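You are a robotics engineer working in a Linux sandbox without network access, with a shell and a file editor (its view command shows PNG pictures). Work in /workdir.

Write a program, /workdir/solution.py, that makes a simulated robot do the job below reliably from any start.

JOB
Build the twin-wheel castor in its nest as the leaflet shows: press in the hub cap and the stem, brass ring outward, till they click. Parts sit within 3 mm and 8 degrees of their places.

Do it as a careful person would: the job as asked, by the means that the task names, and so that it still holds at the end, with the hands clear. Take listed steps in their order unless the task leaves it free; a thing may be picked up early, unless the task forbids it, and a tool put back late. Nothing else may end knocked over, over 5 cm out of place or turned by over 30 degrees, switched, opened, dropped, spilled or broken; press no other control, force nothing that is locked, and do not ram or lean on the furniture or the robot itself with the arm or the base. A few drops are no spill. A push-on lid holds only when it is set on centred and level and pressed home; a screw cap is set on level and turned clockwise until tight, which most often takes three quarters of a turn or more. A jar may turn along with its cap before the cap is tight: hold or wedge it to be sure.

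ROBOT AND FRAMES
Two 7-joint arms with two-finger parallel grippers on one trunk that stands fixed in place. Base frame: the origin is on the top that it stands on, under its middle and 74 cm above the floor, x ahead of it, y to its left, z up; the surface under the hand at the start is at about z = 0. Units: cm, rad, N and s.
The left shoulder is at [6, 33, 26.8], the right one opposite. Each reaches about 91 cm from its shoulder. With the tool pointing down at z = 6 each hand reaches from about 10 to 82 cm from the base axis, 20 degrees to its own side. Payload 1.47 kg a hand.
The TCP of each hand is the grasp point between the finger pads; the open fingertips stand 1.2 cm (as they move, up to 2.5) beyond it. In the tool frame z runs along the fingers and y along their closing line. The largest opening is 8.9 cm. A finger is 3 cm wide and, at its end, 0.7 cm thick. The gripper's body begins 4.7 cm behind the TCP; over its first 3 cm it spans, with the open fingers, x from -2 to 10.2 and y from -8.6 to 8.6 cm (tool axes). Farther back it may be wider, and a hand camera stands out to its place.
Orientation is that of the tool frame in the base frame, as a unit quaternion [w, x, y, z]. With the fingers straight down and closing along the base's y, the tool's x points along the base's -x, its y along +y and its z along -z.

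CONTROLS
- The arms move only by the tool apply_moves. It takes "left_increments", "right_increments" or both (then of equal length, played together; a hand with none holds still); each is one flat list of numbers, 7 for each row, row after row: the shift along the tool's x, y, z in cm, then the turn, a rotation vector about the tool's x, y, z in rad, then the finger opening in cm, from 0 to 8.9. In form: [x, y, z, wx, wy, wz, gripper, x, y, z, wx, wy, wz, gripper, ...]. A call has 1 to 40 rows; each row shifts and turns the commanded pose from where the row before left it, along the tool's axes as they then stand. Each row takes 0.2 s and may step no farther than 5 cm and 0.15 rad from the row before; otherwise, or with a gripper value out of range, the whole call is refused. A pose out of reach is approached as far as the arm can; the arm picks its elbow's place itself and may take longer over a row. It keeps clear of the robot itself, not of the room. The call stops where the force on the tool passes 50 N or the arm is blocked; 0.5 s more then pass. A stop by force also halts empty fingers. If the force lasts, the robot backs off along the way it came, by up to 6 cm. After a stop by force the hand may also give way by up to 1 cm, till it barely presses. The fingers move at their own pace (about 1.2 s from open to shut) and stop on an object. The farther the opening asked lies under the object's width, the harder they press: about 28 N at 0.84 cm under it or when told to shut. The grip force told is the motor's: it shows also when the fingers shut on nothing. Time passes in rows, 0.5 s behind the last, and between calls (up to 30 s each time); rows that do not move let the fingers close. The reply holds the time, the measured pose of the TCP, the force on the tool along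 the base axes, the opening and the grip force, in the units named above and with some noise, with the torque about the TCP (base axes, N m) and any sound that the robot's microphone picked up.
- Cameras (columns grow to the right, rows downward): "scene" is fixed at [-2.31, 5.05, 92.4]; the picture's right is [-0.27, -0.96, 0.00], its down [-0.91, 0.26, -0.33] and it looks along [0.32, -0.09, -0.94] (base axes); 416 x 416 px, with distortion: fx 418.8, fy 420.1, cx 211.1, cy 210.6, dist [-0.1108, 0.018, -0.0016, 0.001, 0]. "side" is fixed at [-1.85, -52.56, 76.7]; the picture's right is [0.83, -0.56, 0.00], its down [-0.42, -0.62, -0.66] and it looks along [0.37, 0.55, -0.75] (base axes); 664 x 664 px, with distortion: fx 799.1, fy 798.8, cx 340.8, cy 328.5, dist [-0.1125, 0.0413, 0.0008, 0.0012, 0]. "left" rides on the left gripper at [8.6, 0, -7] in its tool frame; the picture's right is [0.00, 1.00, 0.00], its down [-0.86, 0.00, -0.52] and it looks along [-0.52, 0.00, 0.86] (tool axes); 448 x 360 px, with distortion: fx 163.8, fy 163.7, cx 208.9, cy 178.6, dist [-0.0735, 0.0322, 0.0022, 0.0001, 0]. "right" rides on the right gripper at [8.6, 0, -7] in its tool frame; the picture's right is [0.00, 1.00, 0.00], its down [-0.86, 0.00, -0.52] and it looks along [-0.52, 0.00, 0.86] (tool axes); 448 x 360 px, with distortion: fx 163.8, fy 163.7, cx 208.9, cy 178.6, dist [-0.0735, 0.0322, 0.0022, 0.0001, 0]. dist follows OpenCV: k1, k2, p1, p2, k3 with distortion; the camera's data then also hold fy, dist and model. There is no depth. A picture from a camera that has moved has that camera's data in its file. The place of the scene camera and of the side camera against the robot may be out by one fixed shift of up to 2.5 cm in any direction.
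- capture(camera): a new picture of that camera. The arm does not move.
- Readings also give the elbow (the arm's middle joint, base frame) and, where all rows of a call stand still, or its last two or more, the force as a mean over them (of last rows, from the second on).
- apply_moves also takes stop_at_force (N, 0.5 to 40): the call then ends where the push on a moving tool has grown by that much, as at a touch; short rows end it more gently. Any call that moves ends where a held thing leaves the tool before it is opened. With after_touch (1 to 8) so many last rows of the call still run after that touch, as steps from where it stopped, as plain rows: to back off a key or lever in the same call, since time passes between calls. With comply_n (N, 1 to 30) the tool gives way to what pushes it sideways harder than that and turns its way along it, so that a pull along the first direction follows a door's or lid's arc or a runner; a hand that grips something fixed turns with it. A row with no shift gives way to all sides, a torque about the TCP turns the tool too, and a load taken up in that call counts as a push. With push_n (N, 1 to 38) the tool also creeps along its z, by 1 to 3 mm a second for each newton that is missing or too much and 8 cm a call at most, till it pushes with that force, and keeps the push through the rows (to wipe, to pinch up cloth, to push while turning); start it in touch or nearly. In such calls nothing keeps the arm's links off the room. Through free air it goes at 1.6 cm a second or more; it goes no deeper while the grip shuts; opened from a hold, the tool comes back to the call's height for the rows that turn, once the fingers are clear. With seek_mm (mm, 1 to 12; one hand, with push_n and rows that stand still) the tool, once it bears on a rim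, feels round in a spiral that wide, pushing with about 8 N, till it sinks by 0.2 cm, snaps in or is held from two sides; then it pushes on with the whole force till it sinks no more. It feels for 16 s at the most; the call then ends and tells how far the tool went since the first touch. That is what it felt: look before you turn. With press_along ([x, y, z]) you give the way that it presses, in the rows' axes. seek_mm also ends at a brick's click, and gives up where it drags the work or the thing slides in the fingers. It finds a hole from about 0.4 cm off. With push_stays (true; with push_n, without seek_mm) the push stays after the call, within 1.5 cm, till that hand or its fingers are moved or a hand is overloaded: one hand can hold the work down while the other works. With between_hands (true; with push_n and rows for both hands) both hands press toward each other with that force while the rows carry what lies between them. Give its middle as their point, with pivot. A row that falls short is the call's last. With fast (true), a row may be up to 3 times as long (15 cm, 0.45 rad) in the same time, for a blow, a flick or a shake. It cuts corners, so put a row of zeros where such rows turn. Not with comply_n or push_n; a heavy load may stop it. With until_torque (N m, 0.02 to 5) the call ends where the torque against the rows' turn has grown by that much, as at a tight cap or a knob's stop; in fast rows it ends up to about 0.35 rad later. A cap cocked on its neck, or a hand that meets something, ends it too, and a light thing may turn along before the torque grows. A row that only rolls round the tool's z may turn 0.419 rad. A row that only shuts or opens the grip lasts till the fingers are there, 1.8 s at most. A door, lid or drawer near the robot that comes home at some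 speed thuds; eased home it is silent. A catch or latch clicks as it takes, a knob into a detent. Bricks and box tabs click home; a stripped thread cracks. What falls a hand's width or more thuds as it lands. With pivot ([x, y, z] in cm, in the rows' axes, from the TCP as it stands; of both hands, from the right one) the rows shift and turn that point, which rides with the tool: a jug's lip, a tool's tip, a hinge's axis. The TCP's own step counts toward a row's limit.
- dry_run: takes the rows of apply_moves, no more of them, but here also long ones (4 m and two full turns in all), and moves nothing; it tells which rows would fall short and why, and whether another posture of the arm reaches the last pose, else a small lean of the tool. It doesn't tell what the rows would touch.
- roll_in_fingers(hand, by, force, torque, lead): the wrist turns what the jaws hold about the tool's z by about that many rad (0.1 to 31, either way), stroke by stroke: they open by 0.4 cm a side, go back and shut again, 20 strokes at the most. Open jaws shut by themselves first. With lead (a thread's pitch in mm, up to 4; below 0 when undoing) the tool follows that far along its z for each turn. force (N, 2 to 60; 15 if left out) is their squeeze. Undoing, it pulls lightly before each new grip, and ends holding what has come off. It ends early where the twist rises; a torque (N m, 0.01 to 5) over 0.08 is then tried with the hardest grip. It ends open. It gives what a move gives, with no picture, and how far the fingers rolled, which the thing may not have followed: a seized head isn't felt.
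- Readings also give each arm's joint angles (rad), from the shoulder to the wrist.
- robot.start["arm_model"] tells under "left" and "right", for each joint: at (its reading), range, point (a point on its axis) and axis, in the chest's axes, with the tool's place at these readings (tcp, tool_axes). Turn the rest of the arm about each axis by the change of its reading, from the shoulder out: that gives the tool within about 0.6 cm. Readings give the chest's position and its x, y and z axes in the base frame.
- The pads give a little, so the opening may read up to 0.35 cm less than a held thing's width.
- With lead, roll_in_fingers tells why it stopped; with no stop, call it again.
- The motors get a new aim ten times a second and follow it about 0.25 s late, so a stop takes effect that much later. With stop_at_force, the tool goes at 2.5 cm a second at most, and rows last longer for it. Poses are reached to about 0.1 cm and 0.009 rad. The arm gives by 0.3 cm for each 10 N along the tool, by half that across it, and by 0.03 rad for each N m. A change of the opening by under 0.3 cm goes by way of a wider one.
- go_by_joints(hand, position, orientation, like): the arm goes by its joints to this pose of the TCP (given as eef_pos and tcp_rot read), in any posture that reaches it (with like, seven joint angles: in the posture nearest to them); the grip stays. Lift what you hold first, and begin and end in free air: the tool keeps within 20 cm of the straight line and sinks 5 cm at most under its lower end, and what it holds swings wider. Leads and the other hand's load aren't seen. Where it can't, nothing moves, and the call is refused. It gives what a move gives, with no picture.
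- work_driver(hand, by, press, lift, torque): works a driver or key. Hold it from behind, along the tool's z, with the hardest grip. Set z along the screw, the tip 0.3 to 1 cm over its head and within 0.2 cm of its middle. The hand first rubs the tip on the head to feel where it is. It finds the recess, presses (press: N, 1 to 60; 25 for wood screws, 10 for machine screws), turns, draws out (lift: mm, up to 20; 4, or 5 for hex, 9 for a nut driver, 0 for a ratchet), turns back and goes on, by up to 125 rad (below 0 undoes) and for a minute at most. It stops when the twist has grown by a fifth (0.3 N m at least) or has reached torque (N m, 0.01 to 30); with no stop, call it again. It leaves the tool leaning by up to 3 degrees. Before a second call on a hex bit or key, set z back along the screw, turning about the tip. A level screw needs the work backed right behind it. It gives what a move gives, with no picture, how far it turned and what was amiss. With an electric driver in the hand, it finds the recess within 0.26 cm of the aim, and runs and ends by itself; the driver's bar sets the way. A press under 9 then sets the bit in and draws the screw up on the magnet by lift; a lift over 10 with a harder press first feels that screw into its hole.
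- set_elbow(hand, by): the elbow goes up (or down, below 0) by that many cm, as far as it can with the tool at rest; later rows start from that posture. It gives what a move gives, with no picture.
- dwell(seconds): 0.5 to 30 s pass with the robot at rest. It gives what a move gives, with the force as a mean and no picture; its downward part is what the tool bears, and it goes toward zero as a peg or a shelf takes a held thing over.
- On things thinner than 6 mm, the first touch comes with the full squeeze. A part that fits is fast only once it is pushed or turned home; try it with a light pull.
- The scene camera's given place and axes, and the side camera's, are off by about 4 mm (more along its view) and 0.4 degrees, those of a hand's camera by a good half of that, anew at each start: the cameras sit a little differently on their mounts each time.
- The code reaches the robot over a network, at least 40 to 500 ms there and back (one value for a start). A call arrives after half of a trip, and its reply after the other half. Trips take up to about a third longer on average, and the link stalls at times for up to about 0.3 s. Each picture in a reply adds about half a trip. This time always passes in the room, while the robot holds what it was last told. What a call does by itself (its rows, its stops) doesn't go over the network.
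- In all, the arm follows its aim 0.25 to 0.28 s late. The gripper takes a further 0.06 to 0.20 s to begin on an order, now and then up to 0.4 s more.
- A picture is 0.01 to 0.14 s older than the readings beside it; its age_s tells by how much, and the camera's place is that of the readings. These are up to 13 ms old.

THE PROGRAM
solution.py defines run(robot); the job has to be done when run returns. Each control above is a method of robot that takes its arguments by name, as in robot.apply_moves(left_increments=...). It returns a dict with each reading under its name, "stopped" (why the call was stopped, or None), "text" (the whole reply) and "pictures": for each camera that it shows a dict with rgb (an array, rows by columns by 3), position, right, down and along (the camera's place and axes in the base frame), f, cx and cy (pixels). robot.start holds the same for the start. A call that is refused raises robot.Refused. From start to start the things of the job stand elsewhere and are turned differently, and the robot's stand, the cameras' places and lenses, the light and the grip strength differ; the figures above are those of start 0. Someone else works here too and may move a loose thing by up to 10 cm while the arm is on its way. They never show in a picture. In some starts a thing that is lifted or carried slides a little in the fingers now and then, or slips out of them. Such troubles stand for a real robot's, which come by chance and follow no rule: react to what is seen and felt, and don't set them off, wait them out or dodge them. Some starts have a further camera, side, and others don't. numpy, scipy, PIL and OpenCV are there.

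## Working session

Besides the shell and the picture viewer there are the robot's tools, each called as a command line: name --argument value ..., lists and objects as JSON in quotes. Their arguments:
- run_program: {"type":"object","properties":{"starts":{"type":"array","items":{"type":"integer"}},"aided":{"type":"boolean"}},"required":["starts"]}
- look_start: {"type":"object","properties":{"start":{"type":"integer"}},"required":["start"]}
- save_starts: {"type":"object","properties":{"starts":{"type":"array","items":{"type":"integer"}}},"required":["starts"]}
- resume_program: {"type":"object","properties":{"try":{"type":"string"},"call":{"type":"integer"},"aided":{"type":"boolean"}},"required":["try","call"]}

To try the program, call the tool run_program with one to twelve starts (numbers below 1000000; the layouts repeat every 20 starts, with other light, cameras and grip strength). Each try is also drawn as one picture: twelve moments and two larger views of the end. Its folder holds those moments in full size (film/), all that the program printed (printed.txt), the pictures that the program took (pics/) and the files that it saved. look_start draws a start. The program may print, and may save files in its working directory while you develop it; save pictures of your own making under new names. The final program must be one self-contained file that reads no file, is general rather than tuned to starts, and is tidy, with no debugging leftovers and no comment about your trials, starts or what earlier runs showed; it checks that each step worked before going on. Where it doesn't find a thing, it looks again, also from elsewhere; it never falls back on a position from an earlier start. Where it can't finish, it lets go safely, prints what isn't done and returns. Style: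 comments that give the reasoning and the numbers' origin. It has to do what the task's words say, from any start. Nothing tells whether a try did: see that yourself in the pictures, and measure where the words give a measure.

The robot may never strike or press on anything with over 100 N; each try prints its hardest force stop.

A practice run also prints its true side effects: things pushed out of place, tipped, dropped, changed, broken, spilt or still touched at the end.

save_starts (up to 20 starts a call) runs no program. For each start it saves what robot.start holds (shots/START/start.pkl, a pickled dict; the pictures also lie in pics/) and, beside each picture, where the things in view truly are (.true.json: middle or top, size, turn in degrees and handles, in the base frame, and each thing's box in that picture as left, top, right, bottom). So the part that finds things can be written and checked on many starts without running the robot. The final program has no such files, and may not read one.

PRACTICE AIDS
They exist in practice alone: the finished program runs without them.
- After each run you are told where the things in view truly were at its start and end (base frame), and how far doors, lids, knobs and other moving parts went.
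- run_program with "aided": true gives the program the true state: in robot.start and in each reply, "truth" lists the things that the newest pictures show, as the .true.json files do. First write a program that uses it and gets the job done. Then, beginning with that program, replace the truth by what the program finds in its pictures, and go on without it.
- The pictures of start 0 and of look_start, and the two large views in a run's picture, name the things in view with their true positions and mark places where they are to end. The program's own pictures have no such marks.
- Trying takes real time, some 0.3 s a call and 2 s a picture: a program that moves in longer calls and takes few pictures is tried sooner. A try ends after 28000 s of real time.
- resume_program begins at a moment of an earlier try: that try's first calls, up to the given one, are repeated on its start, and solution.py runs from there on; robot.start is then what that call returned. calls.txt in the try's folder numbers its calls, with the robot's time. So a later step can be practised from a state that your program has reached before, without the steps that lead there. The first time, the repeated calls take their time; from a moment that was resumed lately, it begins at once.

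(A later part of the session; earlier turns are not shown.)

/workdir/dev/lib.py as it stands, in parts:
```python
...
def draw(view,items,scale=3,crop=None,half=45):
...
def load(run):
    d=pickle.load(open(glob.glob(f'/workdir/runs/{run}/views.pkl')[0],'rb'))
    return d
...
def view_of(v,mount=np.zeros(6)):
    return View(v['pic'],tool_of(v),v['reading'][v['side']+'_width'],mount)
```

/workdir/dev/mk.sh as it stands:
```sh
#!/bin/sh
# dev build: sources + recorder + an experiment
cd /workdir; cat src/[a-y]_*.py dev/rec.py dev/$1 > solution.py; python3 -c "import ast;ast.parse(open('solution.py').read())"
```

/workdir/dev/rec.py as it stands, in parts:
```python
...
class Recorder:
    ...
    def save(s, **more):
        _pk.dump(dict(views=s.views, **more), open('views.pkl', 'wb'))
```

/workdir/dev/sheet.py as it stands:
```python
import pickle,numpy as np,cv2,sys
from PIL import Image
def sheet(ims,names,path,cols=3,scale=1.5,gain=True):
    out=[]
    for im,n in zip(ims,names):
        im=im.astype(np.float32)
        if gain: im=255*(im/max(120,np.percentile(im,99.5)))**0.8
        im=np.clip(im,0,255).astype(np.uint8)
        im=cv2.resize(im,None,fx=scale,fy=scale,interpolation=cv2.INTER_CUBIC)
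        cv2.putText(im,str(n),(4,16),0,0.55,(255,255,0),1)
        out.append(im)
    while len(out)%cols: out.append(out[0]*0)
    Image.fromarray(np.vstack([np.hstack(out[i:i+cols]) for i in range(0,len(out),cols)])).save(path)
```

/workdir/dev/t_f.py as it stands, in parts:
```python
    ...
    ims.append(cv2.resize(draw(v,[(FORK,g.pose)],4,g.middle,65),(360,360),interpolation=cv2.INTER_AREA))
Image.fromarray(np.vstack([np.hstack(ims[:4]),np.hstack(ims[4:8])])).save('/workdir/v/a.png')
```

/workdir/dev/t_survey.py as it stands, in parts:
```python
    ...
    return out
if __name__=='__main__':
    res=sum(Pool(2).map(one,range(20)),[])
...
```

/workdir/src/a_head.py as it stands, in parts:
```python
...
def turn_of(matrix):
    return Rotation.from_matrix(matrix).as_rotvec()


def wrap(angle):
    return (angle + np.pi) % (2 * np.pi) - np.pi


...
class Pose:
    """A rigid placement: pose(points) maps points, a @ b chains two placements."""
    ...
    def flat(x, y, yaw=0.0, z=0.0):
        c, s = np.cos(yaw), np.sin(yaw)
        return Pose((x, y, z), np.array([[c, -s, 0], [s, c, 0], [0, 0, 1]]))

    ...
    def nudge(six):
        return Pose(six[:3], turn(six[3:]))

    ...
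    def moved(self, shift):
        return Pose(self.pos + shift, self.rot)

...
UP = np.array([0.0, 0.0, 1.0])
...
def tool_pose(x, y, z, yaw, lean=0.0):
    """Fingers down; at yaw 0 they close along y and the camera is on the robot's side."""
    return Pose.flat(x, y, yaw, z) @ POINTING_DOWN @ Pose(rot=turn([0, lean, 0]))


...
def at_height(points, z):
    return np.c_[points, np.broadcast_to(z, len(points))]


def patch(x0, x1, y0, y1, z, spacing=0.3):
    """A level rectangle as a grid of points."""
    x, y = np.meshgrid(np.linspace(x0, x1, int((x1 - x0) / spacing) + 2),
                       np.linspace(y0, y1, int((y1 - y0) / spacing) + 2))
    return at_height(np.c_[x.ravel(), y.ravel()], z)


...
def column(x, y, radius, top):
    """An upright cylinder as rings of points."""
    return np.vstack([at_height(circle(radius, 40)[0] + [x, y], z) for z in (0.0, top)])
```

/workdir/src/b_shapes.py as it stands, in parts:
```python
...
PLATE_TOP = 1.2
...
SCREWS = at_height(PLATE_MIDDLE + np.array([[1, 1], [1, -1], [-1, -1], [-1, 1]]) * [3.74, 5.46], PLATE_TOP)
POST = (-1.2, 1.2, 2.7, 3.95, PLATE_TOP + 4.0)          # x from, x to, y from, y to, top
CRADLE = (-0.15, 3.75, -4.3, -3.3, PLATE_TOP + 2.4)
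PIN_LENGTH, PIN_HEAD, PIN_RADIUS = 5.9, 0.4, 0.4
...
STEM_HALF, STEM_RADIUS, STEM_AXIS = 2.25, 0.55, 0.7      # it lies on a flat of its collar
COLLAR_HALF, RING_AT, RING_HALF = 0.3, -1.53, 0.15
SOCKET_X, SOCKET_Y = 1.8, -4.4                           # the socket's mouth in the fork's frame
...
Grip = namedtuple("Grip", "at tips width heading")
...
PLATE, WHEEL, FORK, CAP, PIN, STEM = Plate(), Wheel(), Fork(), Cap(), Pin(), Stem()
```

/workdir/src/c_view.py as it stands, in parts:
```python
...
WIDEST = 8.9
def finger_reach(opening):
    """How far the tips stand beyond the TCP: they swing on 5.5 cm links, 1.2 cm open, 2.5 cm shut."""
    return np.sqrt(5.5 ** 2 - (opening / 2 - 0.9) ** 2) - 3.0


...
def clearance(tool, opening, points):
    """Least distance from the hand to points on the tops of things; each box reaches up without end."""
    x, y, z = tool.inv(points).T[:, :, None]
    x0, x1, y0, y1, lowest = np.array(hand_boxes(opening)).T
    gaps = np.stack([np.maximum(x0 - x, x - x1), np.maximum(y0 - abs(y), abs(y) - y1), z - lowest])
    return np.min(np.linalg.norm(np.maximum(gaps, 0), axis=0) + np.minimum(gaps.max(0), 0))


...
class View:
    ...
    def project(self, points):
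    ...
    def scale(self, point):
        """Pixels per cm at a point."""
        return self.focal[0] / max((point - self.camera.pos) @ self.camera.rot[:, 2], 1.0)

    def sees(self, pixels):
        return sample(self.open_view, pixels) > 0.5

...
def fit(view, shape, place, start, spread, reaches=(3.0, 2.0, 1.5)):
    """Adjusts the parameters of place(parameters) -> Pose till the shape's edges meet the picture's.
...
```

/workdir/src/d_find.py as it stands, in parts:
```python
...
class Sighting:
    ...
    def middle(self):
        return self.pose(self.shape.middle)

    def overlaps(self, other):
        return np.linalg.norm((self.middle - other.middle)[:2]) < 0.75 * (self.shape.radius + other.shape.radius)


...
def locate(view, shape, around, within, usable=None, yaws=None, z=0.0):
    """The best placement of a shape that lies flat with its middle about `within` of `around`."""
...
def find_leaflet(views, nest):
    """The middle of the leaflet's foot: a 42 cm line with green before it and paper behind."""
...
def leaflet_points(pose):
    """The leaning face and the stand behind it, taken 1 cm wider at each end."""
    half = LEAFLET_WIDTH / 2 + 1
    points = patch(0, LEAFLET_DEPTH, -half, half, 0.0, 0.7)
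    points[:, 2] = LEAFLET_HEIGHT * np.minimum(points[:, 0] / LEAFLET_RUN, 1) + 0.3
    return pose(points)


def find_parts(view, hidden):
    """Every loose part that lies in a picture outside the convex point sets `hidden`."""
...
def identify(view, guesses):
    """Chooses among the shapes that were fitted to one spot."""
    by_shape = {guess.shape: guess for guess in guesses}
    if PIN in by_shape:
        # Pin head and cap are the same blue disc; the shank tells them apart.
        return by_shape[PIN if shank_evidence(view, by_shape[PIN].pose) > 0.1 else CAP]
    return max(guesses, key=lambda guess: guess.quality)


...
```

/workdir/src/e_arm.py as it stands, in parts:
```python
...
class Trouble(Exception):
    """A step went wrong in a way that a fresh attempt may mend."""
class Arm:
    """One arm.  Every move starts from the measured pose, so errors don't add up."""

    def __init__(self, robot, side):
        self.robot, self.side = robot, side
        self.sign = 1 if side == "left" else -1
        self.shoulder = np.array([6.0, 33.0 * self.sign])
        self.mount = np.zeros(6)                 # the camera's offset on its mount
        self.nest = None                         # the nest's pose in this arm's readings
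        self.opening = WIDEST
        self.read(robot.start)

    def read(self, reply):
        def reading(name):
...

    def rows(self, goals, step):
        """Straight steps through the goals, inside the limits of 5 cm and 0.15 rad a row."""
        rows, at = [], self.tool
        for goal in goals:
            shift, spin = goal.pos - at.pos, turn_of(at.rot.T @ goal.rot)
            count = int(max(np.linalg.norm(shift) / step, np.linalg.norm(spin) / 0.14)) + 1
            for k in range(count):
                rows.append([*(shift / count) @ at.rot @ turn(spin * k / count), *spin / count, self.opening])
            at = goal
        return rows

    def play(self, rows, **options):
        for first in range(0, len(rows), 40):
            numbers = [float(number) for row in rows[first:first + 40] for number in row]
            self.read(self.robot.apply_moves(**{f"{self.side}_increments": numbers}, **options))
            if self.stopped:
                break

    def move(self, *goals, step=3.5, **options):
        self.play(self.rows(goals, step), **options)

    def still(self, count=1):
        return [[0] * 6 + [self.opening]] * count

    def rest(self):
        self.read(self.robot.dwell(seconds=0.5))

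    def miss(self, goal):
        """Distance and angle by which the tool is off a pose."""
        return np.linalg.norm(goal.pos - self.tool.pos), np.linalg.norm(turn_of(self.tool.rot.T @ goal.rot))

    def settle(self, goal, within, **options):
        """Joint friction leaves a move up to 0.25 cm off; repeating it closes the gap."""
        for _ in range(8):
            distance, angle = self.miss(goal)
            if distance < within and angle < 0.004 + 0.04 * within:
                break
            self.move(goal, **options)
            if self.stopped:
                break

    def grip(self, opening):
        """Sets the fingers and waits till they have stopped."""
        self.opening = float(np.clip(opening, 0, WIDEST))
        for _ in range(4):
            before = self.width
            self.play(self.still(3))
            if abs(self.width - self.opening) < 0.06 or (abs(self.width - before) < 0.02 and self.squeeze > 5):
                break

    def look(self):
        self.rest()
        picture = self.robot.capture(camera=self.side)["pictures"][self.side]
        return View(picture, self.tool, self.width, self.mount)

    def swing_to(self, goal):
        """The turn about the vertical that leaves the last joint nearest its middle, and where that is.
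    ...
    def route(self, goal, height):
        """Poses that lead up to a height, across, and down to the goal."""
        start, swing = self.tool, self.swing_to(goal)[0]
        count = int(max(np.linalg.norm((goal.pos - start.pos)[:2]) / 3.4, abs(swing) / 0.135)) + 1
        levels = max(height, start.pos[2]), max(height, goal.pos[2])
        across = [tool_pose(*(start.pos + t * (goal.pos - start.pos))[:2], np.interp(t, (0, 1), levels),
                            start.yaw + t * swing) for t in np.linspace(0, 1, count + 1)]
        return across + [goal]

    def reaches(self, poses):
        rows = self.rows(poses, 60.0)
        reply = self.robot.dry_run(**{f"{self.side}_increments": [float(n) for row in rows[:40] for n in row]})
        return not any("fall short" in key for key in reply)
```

```bash
cd /workdir; sed -i 's/by_shape\[PIN\].pose) > 0.1 else/by_shape[PIN].pose) > 0.15 else/' src/d_find.py
python3 - <<'E'
p='/workdir/src/e_arm.py'; s=open(p).read()
s=s.replace('''    """One arm.  Every move starts from the measured pose, so errors don't add up."""
''','''    """One arm, with its hand camera."""
''')
s=s.replace('''        self.opening = WIDEST
        self.read(robot.start)
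''','''        self.opening = WIDEST
        self.read(robot.start)
        self.aim = self.tool                     # where the motors hold the tool, on average
''')
s=s.replace("rows, at = [], self.tool","rows, at = [], self.aim")
s=s.replace('''            if self.stopped:
                break

    def move(self, *goals, step=3.5, **options):
        self.play(self.rows(goals, step), **options)
''','''            if self.stopped:
                self.aim = self.tool
                break

    def move(self, *goals, step=3.5, guard=None):
        """Goes through the goals; with a guard, it stops where the push has grown by that many N."""
        self.play(self.rows(goals, step), **({"stop_at_force": guard} if guard else {}))
        # Joint friction scatters each arrival by 0.1 cm.  Taking all of that for a lasting
        # offset would make the next move overshoot, so only a part of it is carried over.
        off = goals[-1].inv @ self.tool
        if self.stopped or np.linalg.norm(off.pos) > 0.3:
            self.aim = self.tool
        else:
            self.aim = goals[-1] @ Pose.nudge(0.35 * np.r_[off.pos, turn_of(off.rot)])
''')
i=s.index("    def settle("); j=s.index("    def grip(")
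s=s[:i]+'''    def settle(self, goal, within):
        """Repeats a short move till the tool is that near; it gives up at a touch."""
        for _ in range(8):
            distance, angle = self.miss(goal)
            if (distance < within and angle < 0.012) or np.linalg.norm(self.force) > 4:
                break
            self.move(goal, step=0.3, guard=5)
            if self.stopped:
                break

'''+s[j:]
s=s.replace('''                            start.yaw + t * swing) for t in np.linspace(0, 1, count + 1)]''','''                            start.yaw + t * swing, start.lean + t * (goal.lean - start.lean))
                  for t in np.linspace(0, 1, count + 1)]''')
s=s.replace("abs(swing) / 0.135)) + 1","np.hypot(swing, goal.lean - start.lean) / 0.13)) + 1")
s=s.replace("count = int(max(np.linalg.norm((goal.pos - start.pos)[:2]) / 3.4, np","count = int(max(np.linalg.norm(goal.pos - start.pos) / 3.3,\n                        np")
i=s.index("    def reaches(")
s=s[:i]+'''    def reaches(self, goal):
        """Asks the robot whether it can come down on a pose from above."""
        path = self.route(goal, 20.0)[:-1]
        rows = self.rows(path[::3] + path[-1:] + [goal.moved(4 * UP), goal], 60.0)
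        if len(rows) > 40:
            rows = self.rows(path[::3] + path[-1:] + [goal.moved(4 * UP), goal], 60.0, 1.0)
        reply = self.robot.dry_run(**{f"{self.side}_increments": [float(n) for row in rows for n in row]})
        return not any("fall short" in key for key in reply)
'''
s=s.replace('''        rows = self.rows(path[::3] + path[-1:] + [goal.moved(4 * UP), goal], 60.0)
        if len(rows) > 40:
            rows = self.rows(path[::3] + path[-1:] + [goal.moved(4 * UP), goal], 60.0, 1.0)
''','''        rows = self.rows(path[::3] + path[-1:] + [goal.moved(4 * UP), goal], 60.0, 1.0)
''')
s=s.replace("def rows(self, goals, step):","def rows(self, goals, step, angle=0.14):").replace("np.linalg.norm(spin) / 0.14))","np.linalg.norm(spin) / angle))")
open(p,'w').write(s)
E
cat > src/g_scene.py <<'E'


# ------------------------------------------------------- what is on the table

def block(x0, x1, y0, y1, top):
    return np.vstack([patch(x0, x1, y0, y1, z, 0.6) for z in (0.0, top)])


# The robot's own arm bases, and the foot, bracket and pole of its trunk.
ROBOT = [column(6, 33, 6.6, 30), column(6, -33, 6.6, 30), column(0, 0, 5.2, 7),
         patch(-8, 8, -2.8, 2.8, 11.8, 0.6), column(0, 0, 2, 30)]


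class Scene:
    """The nest, the leaflet, the parts built so far and the loose ones as last seen."""

    def __init__(self, nest, leaflet):
        self.nest, self.built, self.loose = nest, [], []
        self.leaflet = [] if leaflet is None else [leaflet_points(leaflet)]

    def hidden(self):
        """Convex things in whose outline no loose part is looked for."""
        plate = np.vstack([at_height(PLATE.outline[0], z) for z in (0, PLATE_TOP)])
        return (ROBOT + self.leaflet + [self.nest(points) for points in (plate, block(*POST), block(*CRADLE))]
                + [(self.nest @ seat)(np.vstack([shape.top, shape.top * [1, 1, 0]])) for shape, seat in self.built])

    def obstacles(self, but=None):
        return np.vstack(ROBOT + self.leaflet + [self.nest(PLATE.top)]
                         + [(self.nest @ seat)(shape.top) for shape, seat in self.built]
                         + [part.pose(part.shape.top) for part in self.loose if part is not but])

    def update(self, view):
        """Takes in what a picture shows; a nearer look overrules a farther one."""
        found = find_parts(view, self.hidden())
        for old in list(self.loose):
            same = [new for new in found if new.overlaps(old)]
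            nearer = view.scale(old.middle) > 0.8 * old.scale
            in_sight = view.sees(view.project(old.pose(old.shape.top))).mean() > 0.9
            if same and not nearer and np.linalg.norm(same[0].middle - old.middle) < 1.0:
                found.remove(same[0])
            elif same or (nearer and in_sight):
                self.loose.remove(old)
        self.loose += found

    def best(self, shape):
        """The most convincing sighting of a shape, or None."""
        return max((part for part in self.loose if part.shape is shape), key=lambda part: part.quality, default=None)
E
cat > src/h_job.py <<'E'


# -------------------------------------------------------------------- the job

# Each part with its place in the nest's frame, in the leaflet's order.  The heights
# follow from the parts' thicknesses and were confirmed by touch.
STEPS = [(PIN, Pose((0, 0, 0.75))), (WHEEL, Pose((0, 0, 1.22))), (FORK, Pose((0, 0, 2.73))),
         (WHEEL, Pose((0, 0, 4.52))), (CAP, Pose((0, 0, 6.1))),
         (STEM, Pose((SOCKET_X, SOCKET_Y - COLLAR_HALF, 3.63 - STEM_AXIS)))]
PIN_TIP = 0.75 + PIN_LENGTH
HOVER = 11.0                                     # the fingertips then pass 1.3 cm over the finished castor

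# A way to take a part: the arm, the tool's pose, the opening on the way down and the Grip.
Plan = namedtuple("Plan", "arm tool opening grip")


class Hold:
    """A part in the fingers: its pose in the tool frame."""

    def __init__(self, arm, shape, grip, pose):
        self.arm, self.shape, self.grip, self.pose = arm, shape, grip, pose
        self.width = arm.width

    def tool_for(self, place):
        return place @ self.pose.inv

    @property
    def place(self):
        return self.arm.tool @ self.pose

    def check(self):
        if self.arm.width < 0.5 * self.width:
            raise Trouble(f"the {self.shape.name} slipped out of the fingers")

    def slide_in(self, view, start=(0, 0, 0)):
        """The pads leave a part three ways to slide: along x, along z, and round the closing line."""
        return fit(view, self.shape, lambda slide: view.tool @ self.slid(slide), start, (0.5, 0.5, 0.15))

    def slid(self, slide):
        pivot = Pose(self.pose([*self.grip.at, self.grip.tips + 0.5]))
        return pivot @ Pose.nudge([slide[0], 0, slide[1], 0, slide[2], 0]) @ pivot.inv @ self.pose


class Job:
    def __init__(self, robot):
        self.arms = [Arm(robot, "left"), Arm(robot, "right")]
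        self.scene = None
        self.working = None                      # the arm that is out over the table

    # ---- getting about

    def travel(self, arm, goal, lowest=HOVER):
        """Goes across at the least height at which the hand clears everything by 1 cm."""
        if self.working is not arm:
            self.park()
        self.working = arm
        obstacles = self.scene.obstacles()
        for height in (lowest, lowest + 4, lowest + 9, 31.0):
            path = arm.route(goal, height)
            if min(clearance(pose, max(arm.opening, arm.width), obstacles) for pose in path[:-1]) > 1.0:
                break
        arm.move(*path)
        if arm.stopped or arm.miss(goal)[0] > 1.0:
            raise Trouble(f"the {arm.side} hand didn't get there: {arm.stopped}")

    def park(self):
        arm, self.working = self.working, None
        if arm:
            arm.move(*arm.route(tool_pose(28, 42 * arm.sign, 31, arm.sign * np.pi / 2), 31.0))

    def survey(self):
        """Finds the nest, the leaflet and the parts from high up, above the leaflet's top."""
        for arm in self.arms:
            arm.opening = 2.0
            arm.move(arm.tool.moved(max(31 - arm.tool.pos[2], 0) * UP))
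        views = []
        for arm in self.arms[::-1]:
            arm.move(*arm.route(tool_pose(27, 2 + 19 * arm.sign, 29, 0), 29.0))
        for arm in self.arms:
            views.append(arm.look())
        nests = [nest for nest in map(find_nest, views) if nest]
        nest = max(nests, key=lambda sighting: sighting.quality).pose
        self.scene = Scene(nest, find_leaflet(views, nest))
        for view in views:
            self.scene.update(view)
        for self.working in self.arms:
            self.park()

    def calibrate(self, arm):
        """Looks at the plate from four sides and two heights."""
        arm.opening, views = WIDEST, []
        for quarter, z in ((0, 17), (0, 10), (1, 10), (2, 17), (2, 10), (3, 10)):
            self.travel(arm, tool_pose(*self.scene.nest(PLATE.middle)[:2], z, arm.sign * (0.35 + quarter * np.pi / 2)), z)
            views.append(arm.look())
        arm.mount, arm.nest, agreeing = calibrate(views, self.scene.nest)
        note("calibrated", arm.side, arm.mount.round(3), arm.nest.pos.round(2), round(arm.nest.yaw, 4), agreeing)  #DEV
        self.scene.nest = arm.nest

    # ---- taking a part

    def plans(self, part):
        """Ways to take a part that keep the hand off everything else, best first."""
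        obstacles = self.scene.obstacles(but=part)
        obstacles = obstacles[np.linalg.norm(obstacles - part.middle, axis=1) < 24]
        ranked = []
        for arm in self.arms:
            far = np.linalg.norm(part.middle[:2] - arm.shoulder)
            for grip in part.shape.grips:
                yaws = (np.radians(np.arange(0, 360, 15)) if grip.heading is None
                        else [part.pose.yaw + arm.sign * grip.heading])
                for yaw in yaws:
                    for lean, slack in ((0, 1.0), (0, 0.6), (0, 0.35), (-0.35, 0.8)):
                        tool = grip_pose(part, grip, yaw, lean)
                        opening = grip.width + 2 * slack
                        room = min(clearance(tool.moved(z * UP), width, obstacles)
                                   for z, width in ((0, opening), (0, grip.width), (4, opening)))
                        roll = abs(arm.swing_to(tool)[1])
                        if room > 0.15 and roll < 2.9:
                            merit = min(room, 1.2) + slack + 3 * lean - 0.03 * far - 0.03 * roll ** 3
                            ranked.append((merit, Plan(arm, tool, opening, grip)))
        return [plan for _, plan in sorted(ranked, key=lambda entry: -entry[0])]

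    def plan(self, part, arm=None):
        for plan in [plan for plan in self.plans(part) if arm in (None, plan.arm)][:12]:
            if plan.arm.reaches(plan.tool):
                return plan
        raise Trouble(f"there is no room to take the {part.shape.name}")

    def fetch(self, shape):
        part = self.scene.best(shape)
        if part is None:
            raise Trouble(f"the {shape.name} isn't in sight")
        plan = self.plan(part)
        arm = plan.arm
        if arm.nest is None:
            self.calibrate(arm)
        arm.opening = plan.opening
        self.travel(arm, plan.tool.moved((HOVER - plan.tool.pos[2]) * UP))
        self.scene.update(arm.look())
        near = [new for new in self.scene.loose if new.shape is shape and new is not part and new.overlaps(part)]
        if not near:
            raise Trouble(f"the {shape.name} isn't where it was seen")
        part = near[0]
        plan = self.plan(part, arm)
        arm.opening = plan.opening
        self.travel(arm, plan.tool.moved(3.0 * UP))
        arm.grip(plan.opening)
        arm.settle(plan.tool.moved(3.0 * UP), 0.12)
        arm.move(plan.tool, step=0.3, guard=5)
        if arm.stopped:
            raise Trouble(f"the fingers met something beside the {shape.name}")
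        arm.settle(plan.tool, 0.1)
        arm.grip(0)
        if abs(arm.width - plan.grip.width) > 0.3:
            raise Trouble(f"the fingers shut at {arm.width} cm, not on the {shape.name}")
        view = arm.look()
        seen = locate(view, shape, part.middle, 0.5, yaws=[part.pose.yaw if plan.grip.heading is None
                                                           else arm.tool.yaw - arm.sign * plan.grip.heading])
        # The pads square a part up with the tool; a round one is simply counted as squared.
        pose = Pose.flat(*seen.pose.pos[:2], arm.tool.yaw - arm.sign * np.pi / 2)
        hold = Hold(arm, shape, plan.grip, arm.tool.inv @ pose)
        hold.reference = hold.slide_in(view)[0]
        note("took", shape.name, arm.side, "yaw", round(np.degrees(arm.tool.yaw)), "lean", round(arm.tool.lean, 2), "open", plan.opening, "held", hold.pose.pos.round(2), "dyaw", round(np.degrees(wrap(seen.pose.yaw - pose.yaw)), 1), "q", round(part.quality, 2), round(seen.quality, 2), "ref", hold.reference.round(3), "w", arm.width)  #DEV
        self.scene.loose.remove(part)
        return hold

    # ---- putting it in

    def bring(self, hold, place):
        """Carries a part to a place in the nest's frame and sees how it now sits in the fingers."""
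        arm = hold.arm
        height = PIN_TIP + 1.6 + arm.tool.pos[2] - hold.place.pos[2]
        try:
            self.travel(arm, hold.tool_for(arm.nest @ place), height)
        finally:
            hold.check()
        slide, agreement = hold.slide_in(arm.look(), hold.reference)
        note("slide", (slide - hold.reference).round(3), round(agreement, 2), "w", arm.width)  #DEV
        hold.check()

    def thread(self, hold, seat):
        """Lowers a part into the pocket or onto the pin till it rests on its seat."""
        arm = hold.arm
        entry = PLATE_TOP if hold.shape is PIN else PIN_TIP

        def at(z):
            return hold.tool_for(arm.nest @ Pose((0, 0, z)))

        self.bring(hold, Pose((0, 0, entry + 0.9)))
        arm.settle(at(entry + 0.3), 0.07)
        floor = seat.pos[2]
        for z, step in ((entry - 0.5, 0.1), (floor + 0.4, 0.3), (floor - 0.3, 0.07)):
            if z < (arm.nest.inv @ hold.place).pos[2]:
                arm.move(at(z), step=step, guard=3)
            hold.check()
            if arm.stopped or arm.force[2] > 3:
                break
        height = (arm.nest.inv @ hold.place).pos[2]
        note("rests", (arm.nest.inv @ hold.place).pos.round(2), arm.force, bool(arm.stopped))  #DEV
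        if height > floor + 0.3:
            raise Trouble(f"the {hold.shape.name} stopped {height - floor:.1f} cm over its seat")

    def press(self, arm, direction):
        """Pushes on in small steps till the part clicks; then takes the load off."""
        row = [*(0.06 * direction) @ arm.tool.rot, 0, 0, 0, arm.opening]
        clicked = False
        for _ in range(16):
            arm.play([row] * 2)
            clicked |= "snap" in arm.text
            push = -arm.force @ direction
            note("press", arm.tool.pos, arm.force, "snap" in arm.text)  #DEV
            if push > (12 if clicked else 30) or arm.stopped:
                break
        back = [*(-0.03 * max(push, 0) * direction) @ arm.tool.rot, 0, 0, 0, arm.opening]
        arm.play([back])
        arm.aim = arm.tool
        return clicked

    def insert_stem(self, hold, seat):
        arm = hold.arm
        ahead = arm.nest.rot[:, 1]

        def at(short):
            return hold.tool_for(arm.nest @ seat.moved([0, -short, 0]))

        gap = STEM_HALF - COLLAR_HALF            # this far short of its seat, the stem's end is at the mouth
        self.bring(hold, seat.moved([0, -gap - 1.2, 0]))
        arm.settle(at(gap + 0.4), 0.07)
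        for short in (gap - 0.5, 0.6, 0.1):
            arm.move(at(short), step=0.1, guard=4)
            hold.check()
            if arm.stopped or -arm.force @ ahead > 4:
                break
        short = (seat.pos - (arm.nest.inv @ hold.place).pos)[1]
        note("stem short", round(short, 2), arm.force, "snap" in arm.text)  #DEV
        if short > 0.8:
            raise Trouble("the stem didn't enter the socket")
        return self.press(arm, ahead)

    def let_go(self, arm):
        arm.grip(arm.width + 1.2)
        arm.move(arm.tool.moved(max(HOVER + 1 - arm.tool.pos[2], 4) * UP))

    def step(self, shape, seat):
        hold = self.fetch(shape)
        if shape is STEM:
            clicked = self.insert_stem(hold, seat)
        else:
            self.thread(hold, seat)
            clicked = shape is not CAP or self.press(hold.arm, -UP)
        self.let_go(hold.arm)
        hold.arm.look()
        if not clicked:
            raise Trouble(f"the {shape.name} didn't click")
        self.scene.built.append((shape, seat))

    def run(self):
        self.survey()
        for shape, seat in STEPS:
            tag(shape.name)  #DEV
            for attempt in range(3):
                try:
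                    self.step(shape, seat)
                    break
                except Trouble as trouble:
                    print(trouble)
                    if "isn't where" not in str(trouble):  #DEV
                        arm = self.working  #DEV
                        if arm: arm.rest(); arm.look(); arm.move(arm.tool.moved(8 * UP)); arm.look()  #DEV
                        return  #DEV
        self.park()
        print("done")


def grip_pose(part, grip, yaw, lean):
    """The tool pose that puts the middle of the fingertips at the grip's place."""
    tool = tool_pose(0, 0, 0, yaw, lean)
    # Leaning lowers one corner of the 3 cm wide tips; the pads then hold 0.4 cm above their end.
    contact = part.pose([*grip.at, grip.tips + 1.5 * abs(np.sin(lean)) + 0.4 * np.cos(lean)])
    return tool.moved(contact - tool([0, 0, finger_reach(grip.width) - 0.4]))
E
cat > dev/main.py <<'E'

def note(*a): REC.note(*a)
def tag(t): REC.tag = t; REC.note('=====', t)
def run(robot):
    global REC
    REC = Recorder(robot); job = Job(REC); REC.tag = 'survey'
    try: job.run()
    except Exception: print(_tb.format_exc()[-900:])
    REC.save(mounts={a.side: a.mount for a in job.arms}, nests={a.side: a.nest and (a.nest.pos, a.nest.yaw) for a in job.arms})
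E
dev/mk.sh main.py
```

```text
(no output)
```

run_program --starts '[0,1]' --aided true

```text
start 0: the program ran to its end; ended at 95 s after 54 calls; force stops 0; side effects: castor axle is still touched; picture: runs/013_start0/film.png
truly, at the start (base frame, cm): axle pin middle [21.0, 4.9, 3.0], turned -33.0 degrees; tyred wheel middle [34.5, 5.7, 0.8], turned 59.0 degrees; tyred wheel middle [35.1, -17.9, 0.8], turned 167.0 degrees; castor fork middle [32.5, 16.7, 0.9], turned 112.0 degrees; hub cap middle [30.0, -29.6, 0.6], turned 143.0 degrees; castor stem middle [28.6, -24.1, 0.7], turned 3.0 degrees; leaflet middle [60.0, 1.8, 13.3], turned -85.0 degrees
truly, at the end (base frame, cm): axle pin middle [32.8, -3.1, 12.0], turned -63.0 degrees; tyred wheel middle [34.5, 5.7, 0.8], turned 59.0 degrees; tyred wheel middle [35.1, -17.9, 0.8], turned 167.0 degrees; castor fork middle [32.5, 16.7, 0.9], turned 112.0 degrees; hub cap middle [30.0, -29.6, 0.6], turned 143.0 degrees; castor stem middle [28.6, -24.1, 0.7], turned 3.0 degrees; leaflet middle [60.0, 1.8, 13.3], turned -85.0 degrees
the axle pin stopped 0.4 cm over its seat

start 1: the program ran to its end; ended at 97 s after 54 calls; force stops 0; side effects: castor axle is still touched; picture: runs/013_start1/film.png
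truly, at the start (base frame, cm): axle pin middle [18.2, 15.8, 3.0], turned 61.0 degrees; tyred wheel middle [42.4, 27.2, 0.8], turned 153.0 degrees; tyred wheel middle [24.2, -8.8, 0.8], turned -25.0 degrees; castor fork middle [33.0, 38.6, 0.9], turned 87.0 degrees; hub cap middle [31.5, 20.7, 0.6], turned -150.0 degrees; castor stem middle [33.9, -6.4, 0.7], turned -12.0 degrees; leaflet middle [58.7, 13.0, 13.3], turned -92.0 degrees
truly, at the end (base frame, cm): axle pin middle [33.0, 12.0, 12.2], turned 15.0 degrees; tyred wheel middle [42.4, 27.2, 0.8], turned 153.0 degrees; tyred wheel middle [24.2, -8.8, 0.8], turned -25.0 degrees; castor fork middle [33.0, 38.6, 0.9], turned 87.0 degrees; hub cap middle [31.5, 20.7, 0.6], turned -150.0 degrees; castor stem middle [33.9, -6.4, 0.7], turned -12.0 degrees; leaflet middle [58.7, 13.0, 13.3], turned -92.0 degrees
the axle pin stopped 0.4 cm over its seat
```

```bash
cd /workdir/runs/013_start1; tail -32 log.txt | cut -c1-190
```

```text
27 apply l  15r d[0.07, 0.01, -0.01] g8.9 t57.0 p[33.51, 11.8, 10.03] yaw-70.0 z[0.004, -0.001] F[0.8, 0.0, -0.1] T[-0.01, 0.0, -0.04] w8.87 f0.0 j7 2.40
28 dwell l  t58.1 p[33.51, 11.78, 10.03] yaw-70.2 z[0.004, -0.001] F[-0.39, 0.03, -0.17] T[-0.03, -0.01, -0.01] w8.87 f0.0 j7 2.40
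29 captu l  | view 7
# calibrated left [ 0.035 -0.036 -0.118 -0.001 -0.001 -0.001] [33.01 11.99  0.  ] 0.0012 21
30 apply l  27r d[-7.81, -5.87, -0.98] g2.8 t67.1 p[18.26, 16.18, 10.96] yaw104.9 z[-0.002, -0.003] F[-0.6, 1.0, -1.1] T[0.01, -0.01, 0.01] w2.83 f0.0 j7 -0.42
31 dwell l  t68.3 p[18.28, 16.16, 10.99] yaw105.0 z[-0.002, -0.003] F[0.22, 0.19, -0.15] T[0.02, -0.01, 0.0] w2.83 f0.1 j7 -0.42
32 captu l  | view 8
33 dry_r l  5r d[0.21, 0.21, 5.11] g2.8 | every row is in reach
34 apply l  7r d[0.18, 0.22, 2.11] g2.8 t73.3 p[18.15, 15.95, 8.89] yaw135.0 z[-0.002, 0.001] F[0.2, 0.5, -0.2] T[0.0, 0.0, -0.01] w2.83 f0.1 j7 0.03
35 apply l  3r d[0.0, 0.0, 0.0] g2.8 t74.5 p[18.15, 15.95, 8.88] yaw135.1 z[-0.002, 0.001] F[-0.09, 0.08, -0.15] T[-0.01, -0.02, 0.0] w2.83 f0.2 j7 0.03
36 apply l {'stop_at': 5} 11r d[0.01, 0.01, 3.0] g2.8 t77.4 p[18.08, 15.85, 5.94] yaw135.1 z[-0.004, 0.002] F[-0.2, 0.3, -0.5] T[0.0, 0.01, 0.04] w2.83 f0.0 j7 0.03
37 apply l {'stop_at': 5} 1r d[0.01, -0.03, 0.02] g2.8 t78.2 p[18.2, 15.83, 5.96] yaw135.1 z[-0.002, 0.001] F[0.2, -0.6, 0.1] T[-0.04, 0.0, 0.01] w2.83 f0.0 j7 0.03
38 apply l {'stop_at': 5} 1r d[-0.03, -0.01, 0.03] g2.8 t79.1 p[18.2, 15.95, 5.86] yaw135.1 z[-0.004, 0.002] F[0.5, 0.1, 0.0] T[0.01, -0.03, 0.0] w2.83 f0.0 j7 0.02
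39 apply l  3r d[0.0, 0.0, 0.0] g0.0 t81.0 p[18.2, 15.94, 5.94] yaw135.1 z[-0.004, 0.002] F[-0.03, 0.12, 0.1] T[-0.01, -0.03, 0.0] w0.78 f27.5 j7 0.02
40 apply l  3r d[0.0, 0.0, 0.0] g0.0 t82.2 p[18.2, 15.94, 5.94] yaw135.1 z[-0.002, 0.001] F[0.03, 0.26, -0.08] T[0.03, 0.0, -0.02] w0.78 f28.0 j7 0.02
41 dwell l  t83.3 p[18.2, 15.94, 5.94] yaw135.1 z[-0.002, 0.001] F[0.01, -0.21, 0.04] T[0.01, -0.06, 0.0] w0.78 f28.2 j7 0.02
42 captu l  | view 9
# took axle pin left yaw 135 lean -0.0 open 2.8 held [-0.08  0.01  5.94] dyaw -45.1 q 0.81 0.91 ref [-0.208 -0.042  0.074] w 0.78
43 apply l  12r d[9.84, -11.33, -2.19] g0.0 t86.8 p[33.03, 11.93, 8.0] yaw90.2 z[-0.0, 0.003] F[-0.7, -0.7, -0.2] T[0.0, -0.02, -0.04] w0.78 f27.9 j7 -0.88
44 dwell l  t87.9 p[32.98, 11.93, 8.01] yaw90.3 z[-0.0, 0.003] F[-0.02, 0.36, -0.1] T[0.01, 0.0, 0.05] w0.78 f28.1 j7 -0.88
45 captu l  | view 10
# slide [-0.07   0.469 -0.057] 0.81 w 0.78
46 apply l {'stop_at': 5} 2r d[0.01, 0.0, 0.59] g0.0 t89.3 p[32.85, 11.88, 7.45] yaw89.8 z[-0.001, 0.001] F[0.4, 0.0, -0.2] T[-0.04, 0.01, -0.02] w0.78 f28.0 j7 -0.89
47 apply l {'stop_at': 5} 1r d[-0.01, -0.06, 0.0] g0.0 t90.2 p[32.99, 11.94, 7.47] yaw89.8 z[0.0, 0.0] F[0.7, 0.1, 0.0] T[-0.01, 0.0, 0.02] w0.78 f28.0 j7 -0.89
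48 apply l {'stop_at': 3} 9r d[0.02, -0.01, 0.81] g0.0 t91.8 p[33.09, 11.86, 7.12] yaw89.8 z[0.0, 0.0] F[-0.2, 0.2, -0.2] T[0.01, -0.04, -0.03] w0.78 f28.0 j7 -0.89 STOP  the force on the to
# rests [ 0.07 -0.05  1.18] [-0.2  0.2 -0.2] True
49 dwell l  t93.0 p[33.08, 11.87, 7.12] yaw89.8 z[0.0, 0.0] F[0.06, 0.06, 0.28] T[-0.03, 0.02, 0.01] w0.78 f28.2 j7 -0.89
50 dwell l  t94.1 p[33.08, 11.87, 7.12] yaw89.8 z[0.0, 0.0] F[-0.2, -0.24, 0.12] T[0.0, 0.01, 0.03] w0.78 f27.5 j7 -0.89
51 captu l  | view 11
52 apply l  3r d[-0.01, 0.01, -8.0] g0.0 t95.6 p[32.99, 12.07, 15.17] yaw89.8 z[0.0, 0.0] F[-0.4, 0.7, 0.6] T[0.01, 0.03, -0.01] w0.78 f27.9 j7 -0.88
53 dwell l  t96.8 p[33.03, 12.05, 15.15] yaw89.8 z[0.0, 0.0] F[-0.41, 0.01, -0.42] T[-0.01, 0.02, 0.02] w0.78 f28.3 j7 -0.88
54 captu l  | view 12
```

```bash
cd /workdir/dev; cat > show.py <<'E'
from lib import *
# usage: show.py run idx idx ... ; crops round the fingers
def crop(run,i,half=60,scale=3,at=None):
    d=load(run); r=d['views'][i]; v=view_of(r,d.get('mounts',{}).get(r['side'],np.zeros(6)))
    im=draw(v,[],scale,v.tool([0,0,3.5]) if at is None else at,half) if half else draw(v,[],scale)
    cv2.putText(im,f"{run} v{i} {r['tag']}",(4,14),0,0.5,(255,255,0),1); return im
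if __name__=='__main__':
    ims=[]; half=60; scale=3; cols=4
    for a in sys.argv[1:]:
        if a.startswith('h'): half=int(a[1:]); scale=max(1,round(180/half)) if half else 1
        elif a.startswith('c'): cols=int(a[1:])
        elif '_' in a: run=a
        else: ims.append(crop(run,int(a),half,scale))
    while len(ims)%cols: ims.append(ims[0]*0)
    Image.fromarray(np.vstack([np.hstack(ims[i:i+cols]) for i in range(0,len(ims),cols)])).save('/workdir/v/a.png')
E
python3 show.py 013_start1 8 9 10 11 013_start0 8 9 10 11
```

```text
(no output)
```

View /workdir/v/a.png

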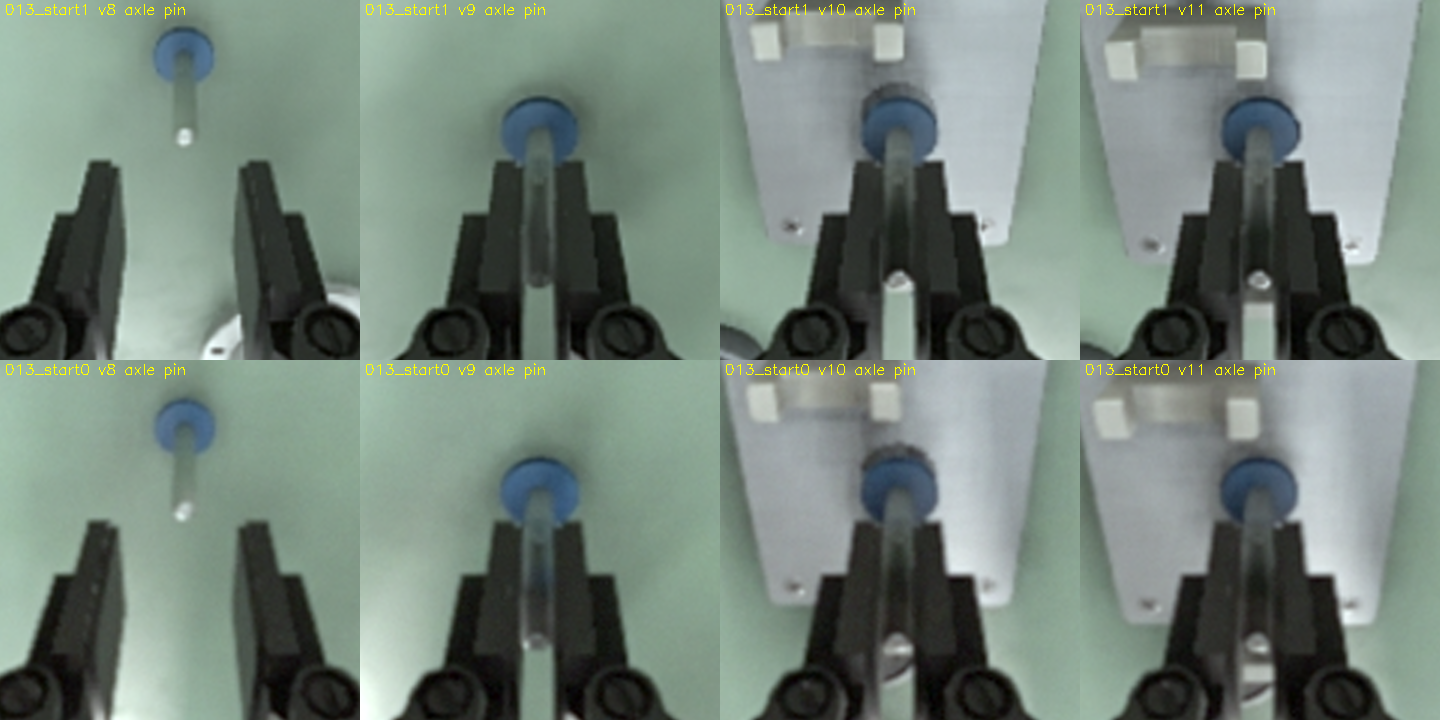

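```bash
cd /workdir; python3 - <<'E'
p='/workdir/src/h_job.py'; s=open(p).read()
s=s.replace('''        height = (arm.nest.inv @ hold.place).pos[2]
        note("rests"''','''        height = (arm.nest.inv @ hold.place).pos[2]
        if hold.shape is PIN and height > floor + 0.25:
            arm.play(arm.still(2), push_n=6, seek_mm=3)
            arm.aim = arm.tool
            height = (arm.nest.inv @ hold.place).pos[2]
        note("rests"''')
open(p,'w').write(s)
E
dev/mk.sh main.py
cat > dev/notes.sh <<'E'
#!/bin/sh
cd /workdir/runs; for d in $1*; do echo "== $d"; grep '^#' $d/log.txt | grep -v '=====' | grep -E "${2:-.}" | cut -c3-170; done
E
chmod +x dev/notes.sh
```

```text
(no output)
```

run_program --starts '[0,1]' --aided true

```text
start 0: the program ran to its end; ended at 178 s after 107 calls; force stops 0; side effects: castor fork is still touched; picture: runs/014_start0/film.png
truly, at the start (base frame, cm): axle pin middle [21.0, 4.9, 3.0], turned -33.0 degrees; tyred wheel middle [34.5, 5.7, 0.8], turned 59.0 degrees; tyred wheel middle [35.1, -17.9, 0.8], turned 167.0 degrees; castor fork middle [32.5, 16.7, 0.9], turned 112.0 degrees; hub cap middle [30.0, -29.6, 0.6], turned 143.0 degrees; castor stem middle [28.6, -24.1, 0.7], turned 3.0 degrees; leaflet middle [60.0, 1.8, 13.3], turned -85.0 degrees
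truly, at the end (base frame, cm): axle pin middle [33.0, -2.9, 3.7], turned -54.0 degrees; tyred wheel middle [33.1, -3.0, 2.0], turned 58.0 degrees; tyred wheel middle [35.1, -17.9, 0.8], turned 167.0 degrees; castor fork middle [33.5, -4.2, 12.6], turned -163.0 degrees; hub cap middle [30.0, -29.6, 0.6], turned 143.0 degrees; castor stem middle [28.6, -24.1, 0.7], turned 3.0 degrees; leaflet middle [60.0, 1.8, 13.3], turned -85.0 degrees
the fork stopped 0.9 cm over its seat

start 1: the program ran to its end; ended at 150 s after 82 calls; force stops 0; side effects: castor wheel low is still touched; picture: runs/014_start1/film.png
truly, at the start (base frame, cm): axle pin middle [18.2, 15.8, 3.0], turned 61.0 degrees; tyred wheel middle [42.4, 27.2, 0.8], turned 153.0 degrees; tyred wheel middle [24.2, -8.8, 0.8], turned -25.0 degrees; castor fork middle [33.0, 38.6, 0.9], turned 87.0 degrees; hub cap middle [31.5, 20.7, 0.6], turned -150.0 degrees; castor stem middle [33.9, -6.4, 0.7], turned -12.0 degrees; leaflet middle [58.7, 13.0, 13.3], turned -92.0 degrees
truly, at the end (base frame, cm): axle pin middle [33.0, 12.1, 3.9], turned 13.0 degrees; tyred wheel middle [32.9, 11.9, 15.5], turned 93.0 degrees; tyred wheel middle [24.2, -8.8, 0.8], turned -25.0 degrees; castor fork middle [33.0, 38.6, 0.9], turned 87.0 degrees; hub cap middle [31.5, 20.7, 0.6], turned -150.0 degrees; castor stem middle [33.9, -6.4, 0.7], turned -12.0 degrees; leaflet middle [58.7, 13.0, 13.3], turned -92.0 degrees
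the wheel stopped 5.6 cm over its seat
```

```bash
cd /workdir; dev/notes.sh 014; grep -h seek runs/014*/log.txt | cut -c1-500
```

```text
== 014_start0
calibrated left [ 0.171  0.007  0.015 -0.003 -0.001 -0.001] [33.01 -3.    0.  ] -0.0015 22
took axle pin left yaw 120 lean -0.0 open 2.8 held [-0.13  0.01  5.84] dyaw -30.3 q 0.76 0.98 ref [ 0.07  0.05 -0.03] w 0.8
slide [-0.3    0.62  -0.002] 0.78 w 0.8
rests [0.08 0.18 0.72] [0.26 0.81 5.55] True
took wheel left yaw 90 lean 0.0 open 7.0 held [-0.09  0.01  2.56] dyaw -0.2 q 0.63 0.43 ref [ 0.083 -0.072  0.005] w 4.91
slide [ 0.034 -0.028  0.004] 0.76 w 4.91
rests [ 0.09 -0.02  1.24] [-0.8 -0.2 -0.1] True
took fork left yaw 107 lean 0.0 open 6.8 held [-0.41  0.51  2.55] dyaw -0.1 q 0.7 0.78 ref [ 0.1   -0.094 -0.004] w 4.84
slide [-0.036  0.032 -0.001] 0.71 w 4.84
rests [0.05 0.04 3.59] [0.4 0.3 0.2] True
== 014_start1
calibrated left [ 0.067  0.039 -0.143  0.001 -0.003 -0.002] [33.01 11.98  0.  ] -0.0002 22
took axle pin left yaw 135 lean -0.0 open 2.8 held [-0.08  0.01  5.93] dyaw -44.9 q 0.8 0.89 ref [-0.233  0.013  0.071] w 0.82
slide [-0.342  0.848 -0.033] 1.0 w 0.82
rests [ 0.07 -0.02  1.04] [-0.45  0.65  5.75] False
took wheel left yaw 150 lean -0.01 open 7.0 held [-0.03 -0.    2.56] dyaw -60.3 q 0.72 0.54 ref [ 0.007 -0.009 -0.015] w 5.01
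slide [ 0.151 -0.133  0.016] 0.71 w 5.01
rests [-0.01 -0.06  6.8 ] [ 0.2  0.1 -0.4] True
49 apply l {'push_n': 6, 'seek_mm': 3} 2r d[0.0, 0.0, 0.0] g0.0 t100.5 p[33.22, -3.01, 6.56] yaw89.4 z[-0.021, 0.01] F[0.26, 0.81, 5.55] T[0.0, 0.04, 0.03] w0.8 f27.7 j7 -0.64 STOP  it sank and bears again, or is held from two sides; the com | the left tool went since the first touch: [0.19, 0.1, -0.36]
49 apply l {'push_n': 6, 'seek_mm': 3} 2r d[0.0, 0.0, 0.0] g0.0 t107.9 p[33.07, 11.89, 6.97] yaw89.4 z[0.001, -0.001] F[-0.45, 0.65, 5.75] T[-0.07, 0.06, 0.0] w0.82 f28.2 j7 -0.91 | the left tool went since the first touch: [-0.07, 0.09, -0.16]
```

```bash
cd /workdir; cat > dev/x5.py <<'E'

def note(*a): REC.note(*a)
def tag(t): REC.tag = t; REC.note('=====', t)
def run(robot):
    global REC
    REC = Recorder(robot); job = Job(REC); REC.tag = 'survey'
    try: collect(job)
    except Exception: print(_tb.format_exc()[-900:])
    REC.save(mounts={a.side: a.mount for a in job.arms}, nests={a.side: a.nest and (a.nest.pos, a.nest.yaw) for a in job.arms})
def collect(job):
    job.survey()
    for arm in job.arms:
        tag('calib'); job.calibrate(arm)
        tag('low'); arm.opening=4.0
        obs=job.scene.obstacles(); n=0
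        for sc in (SCREWS[2],SCREWS[3]):
            for q in (0,1,2,3):
                g=tool_pose(*arm.nest(sc)[:2],5.2,arm.sign*(0.35+q*np.pi/2))
                if n<4 and clearance(g,4.0,obs)>0.6 and clearance(g.moved(3*UP),4.0,obs)>0.6:
                    job.travel(arm,g); arm.look(); n+=1
        for part in list(job.scene.loose):
            if (part.middle[1]>arm.nest.pos[1])!=(arm.sign>0) or part.middle[0]<15: continue
            obs=job.scene.obstacles(but=part); grip=part.shape.grips[0]
            y0=part.pose.yaw+arm.sign*np.pi/2 if grip.heading else None
            best=None
            for y in ([y0] if y0 is not None else np.radians(np.arange(0,180,15))):
                gs=[grip_pose(part,grip,y+k*np.pi,0).moved(0.3*UP) for k in (0,1)]
                room=min(clearance(g,grip.width+2.4,obs) for g in gs)-max(0,max(abs(arm.swing_to(g)[1]) for g in gs)-2.7)*10
                if best is None or room>best[0]: best=(room,gs)
            if best[0]<0.7: continue
            arm.opening=grip.width+2.4
            for g in best[1]:
                tag('hover '+part.shape.name); job.travel(arm,g.moved((HOVER-g.pos[2])*UP)); arm.look()
                tag('near '+part.shape.name); arm.move(g,step=0.5,guard=5); arm.look()
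E
dev/mk.sh x5.py
```

```text
(no output)
```

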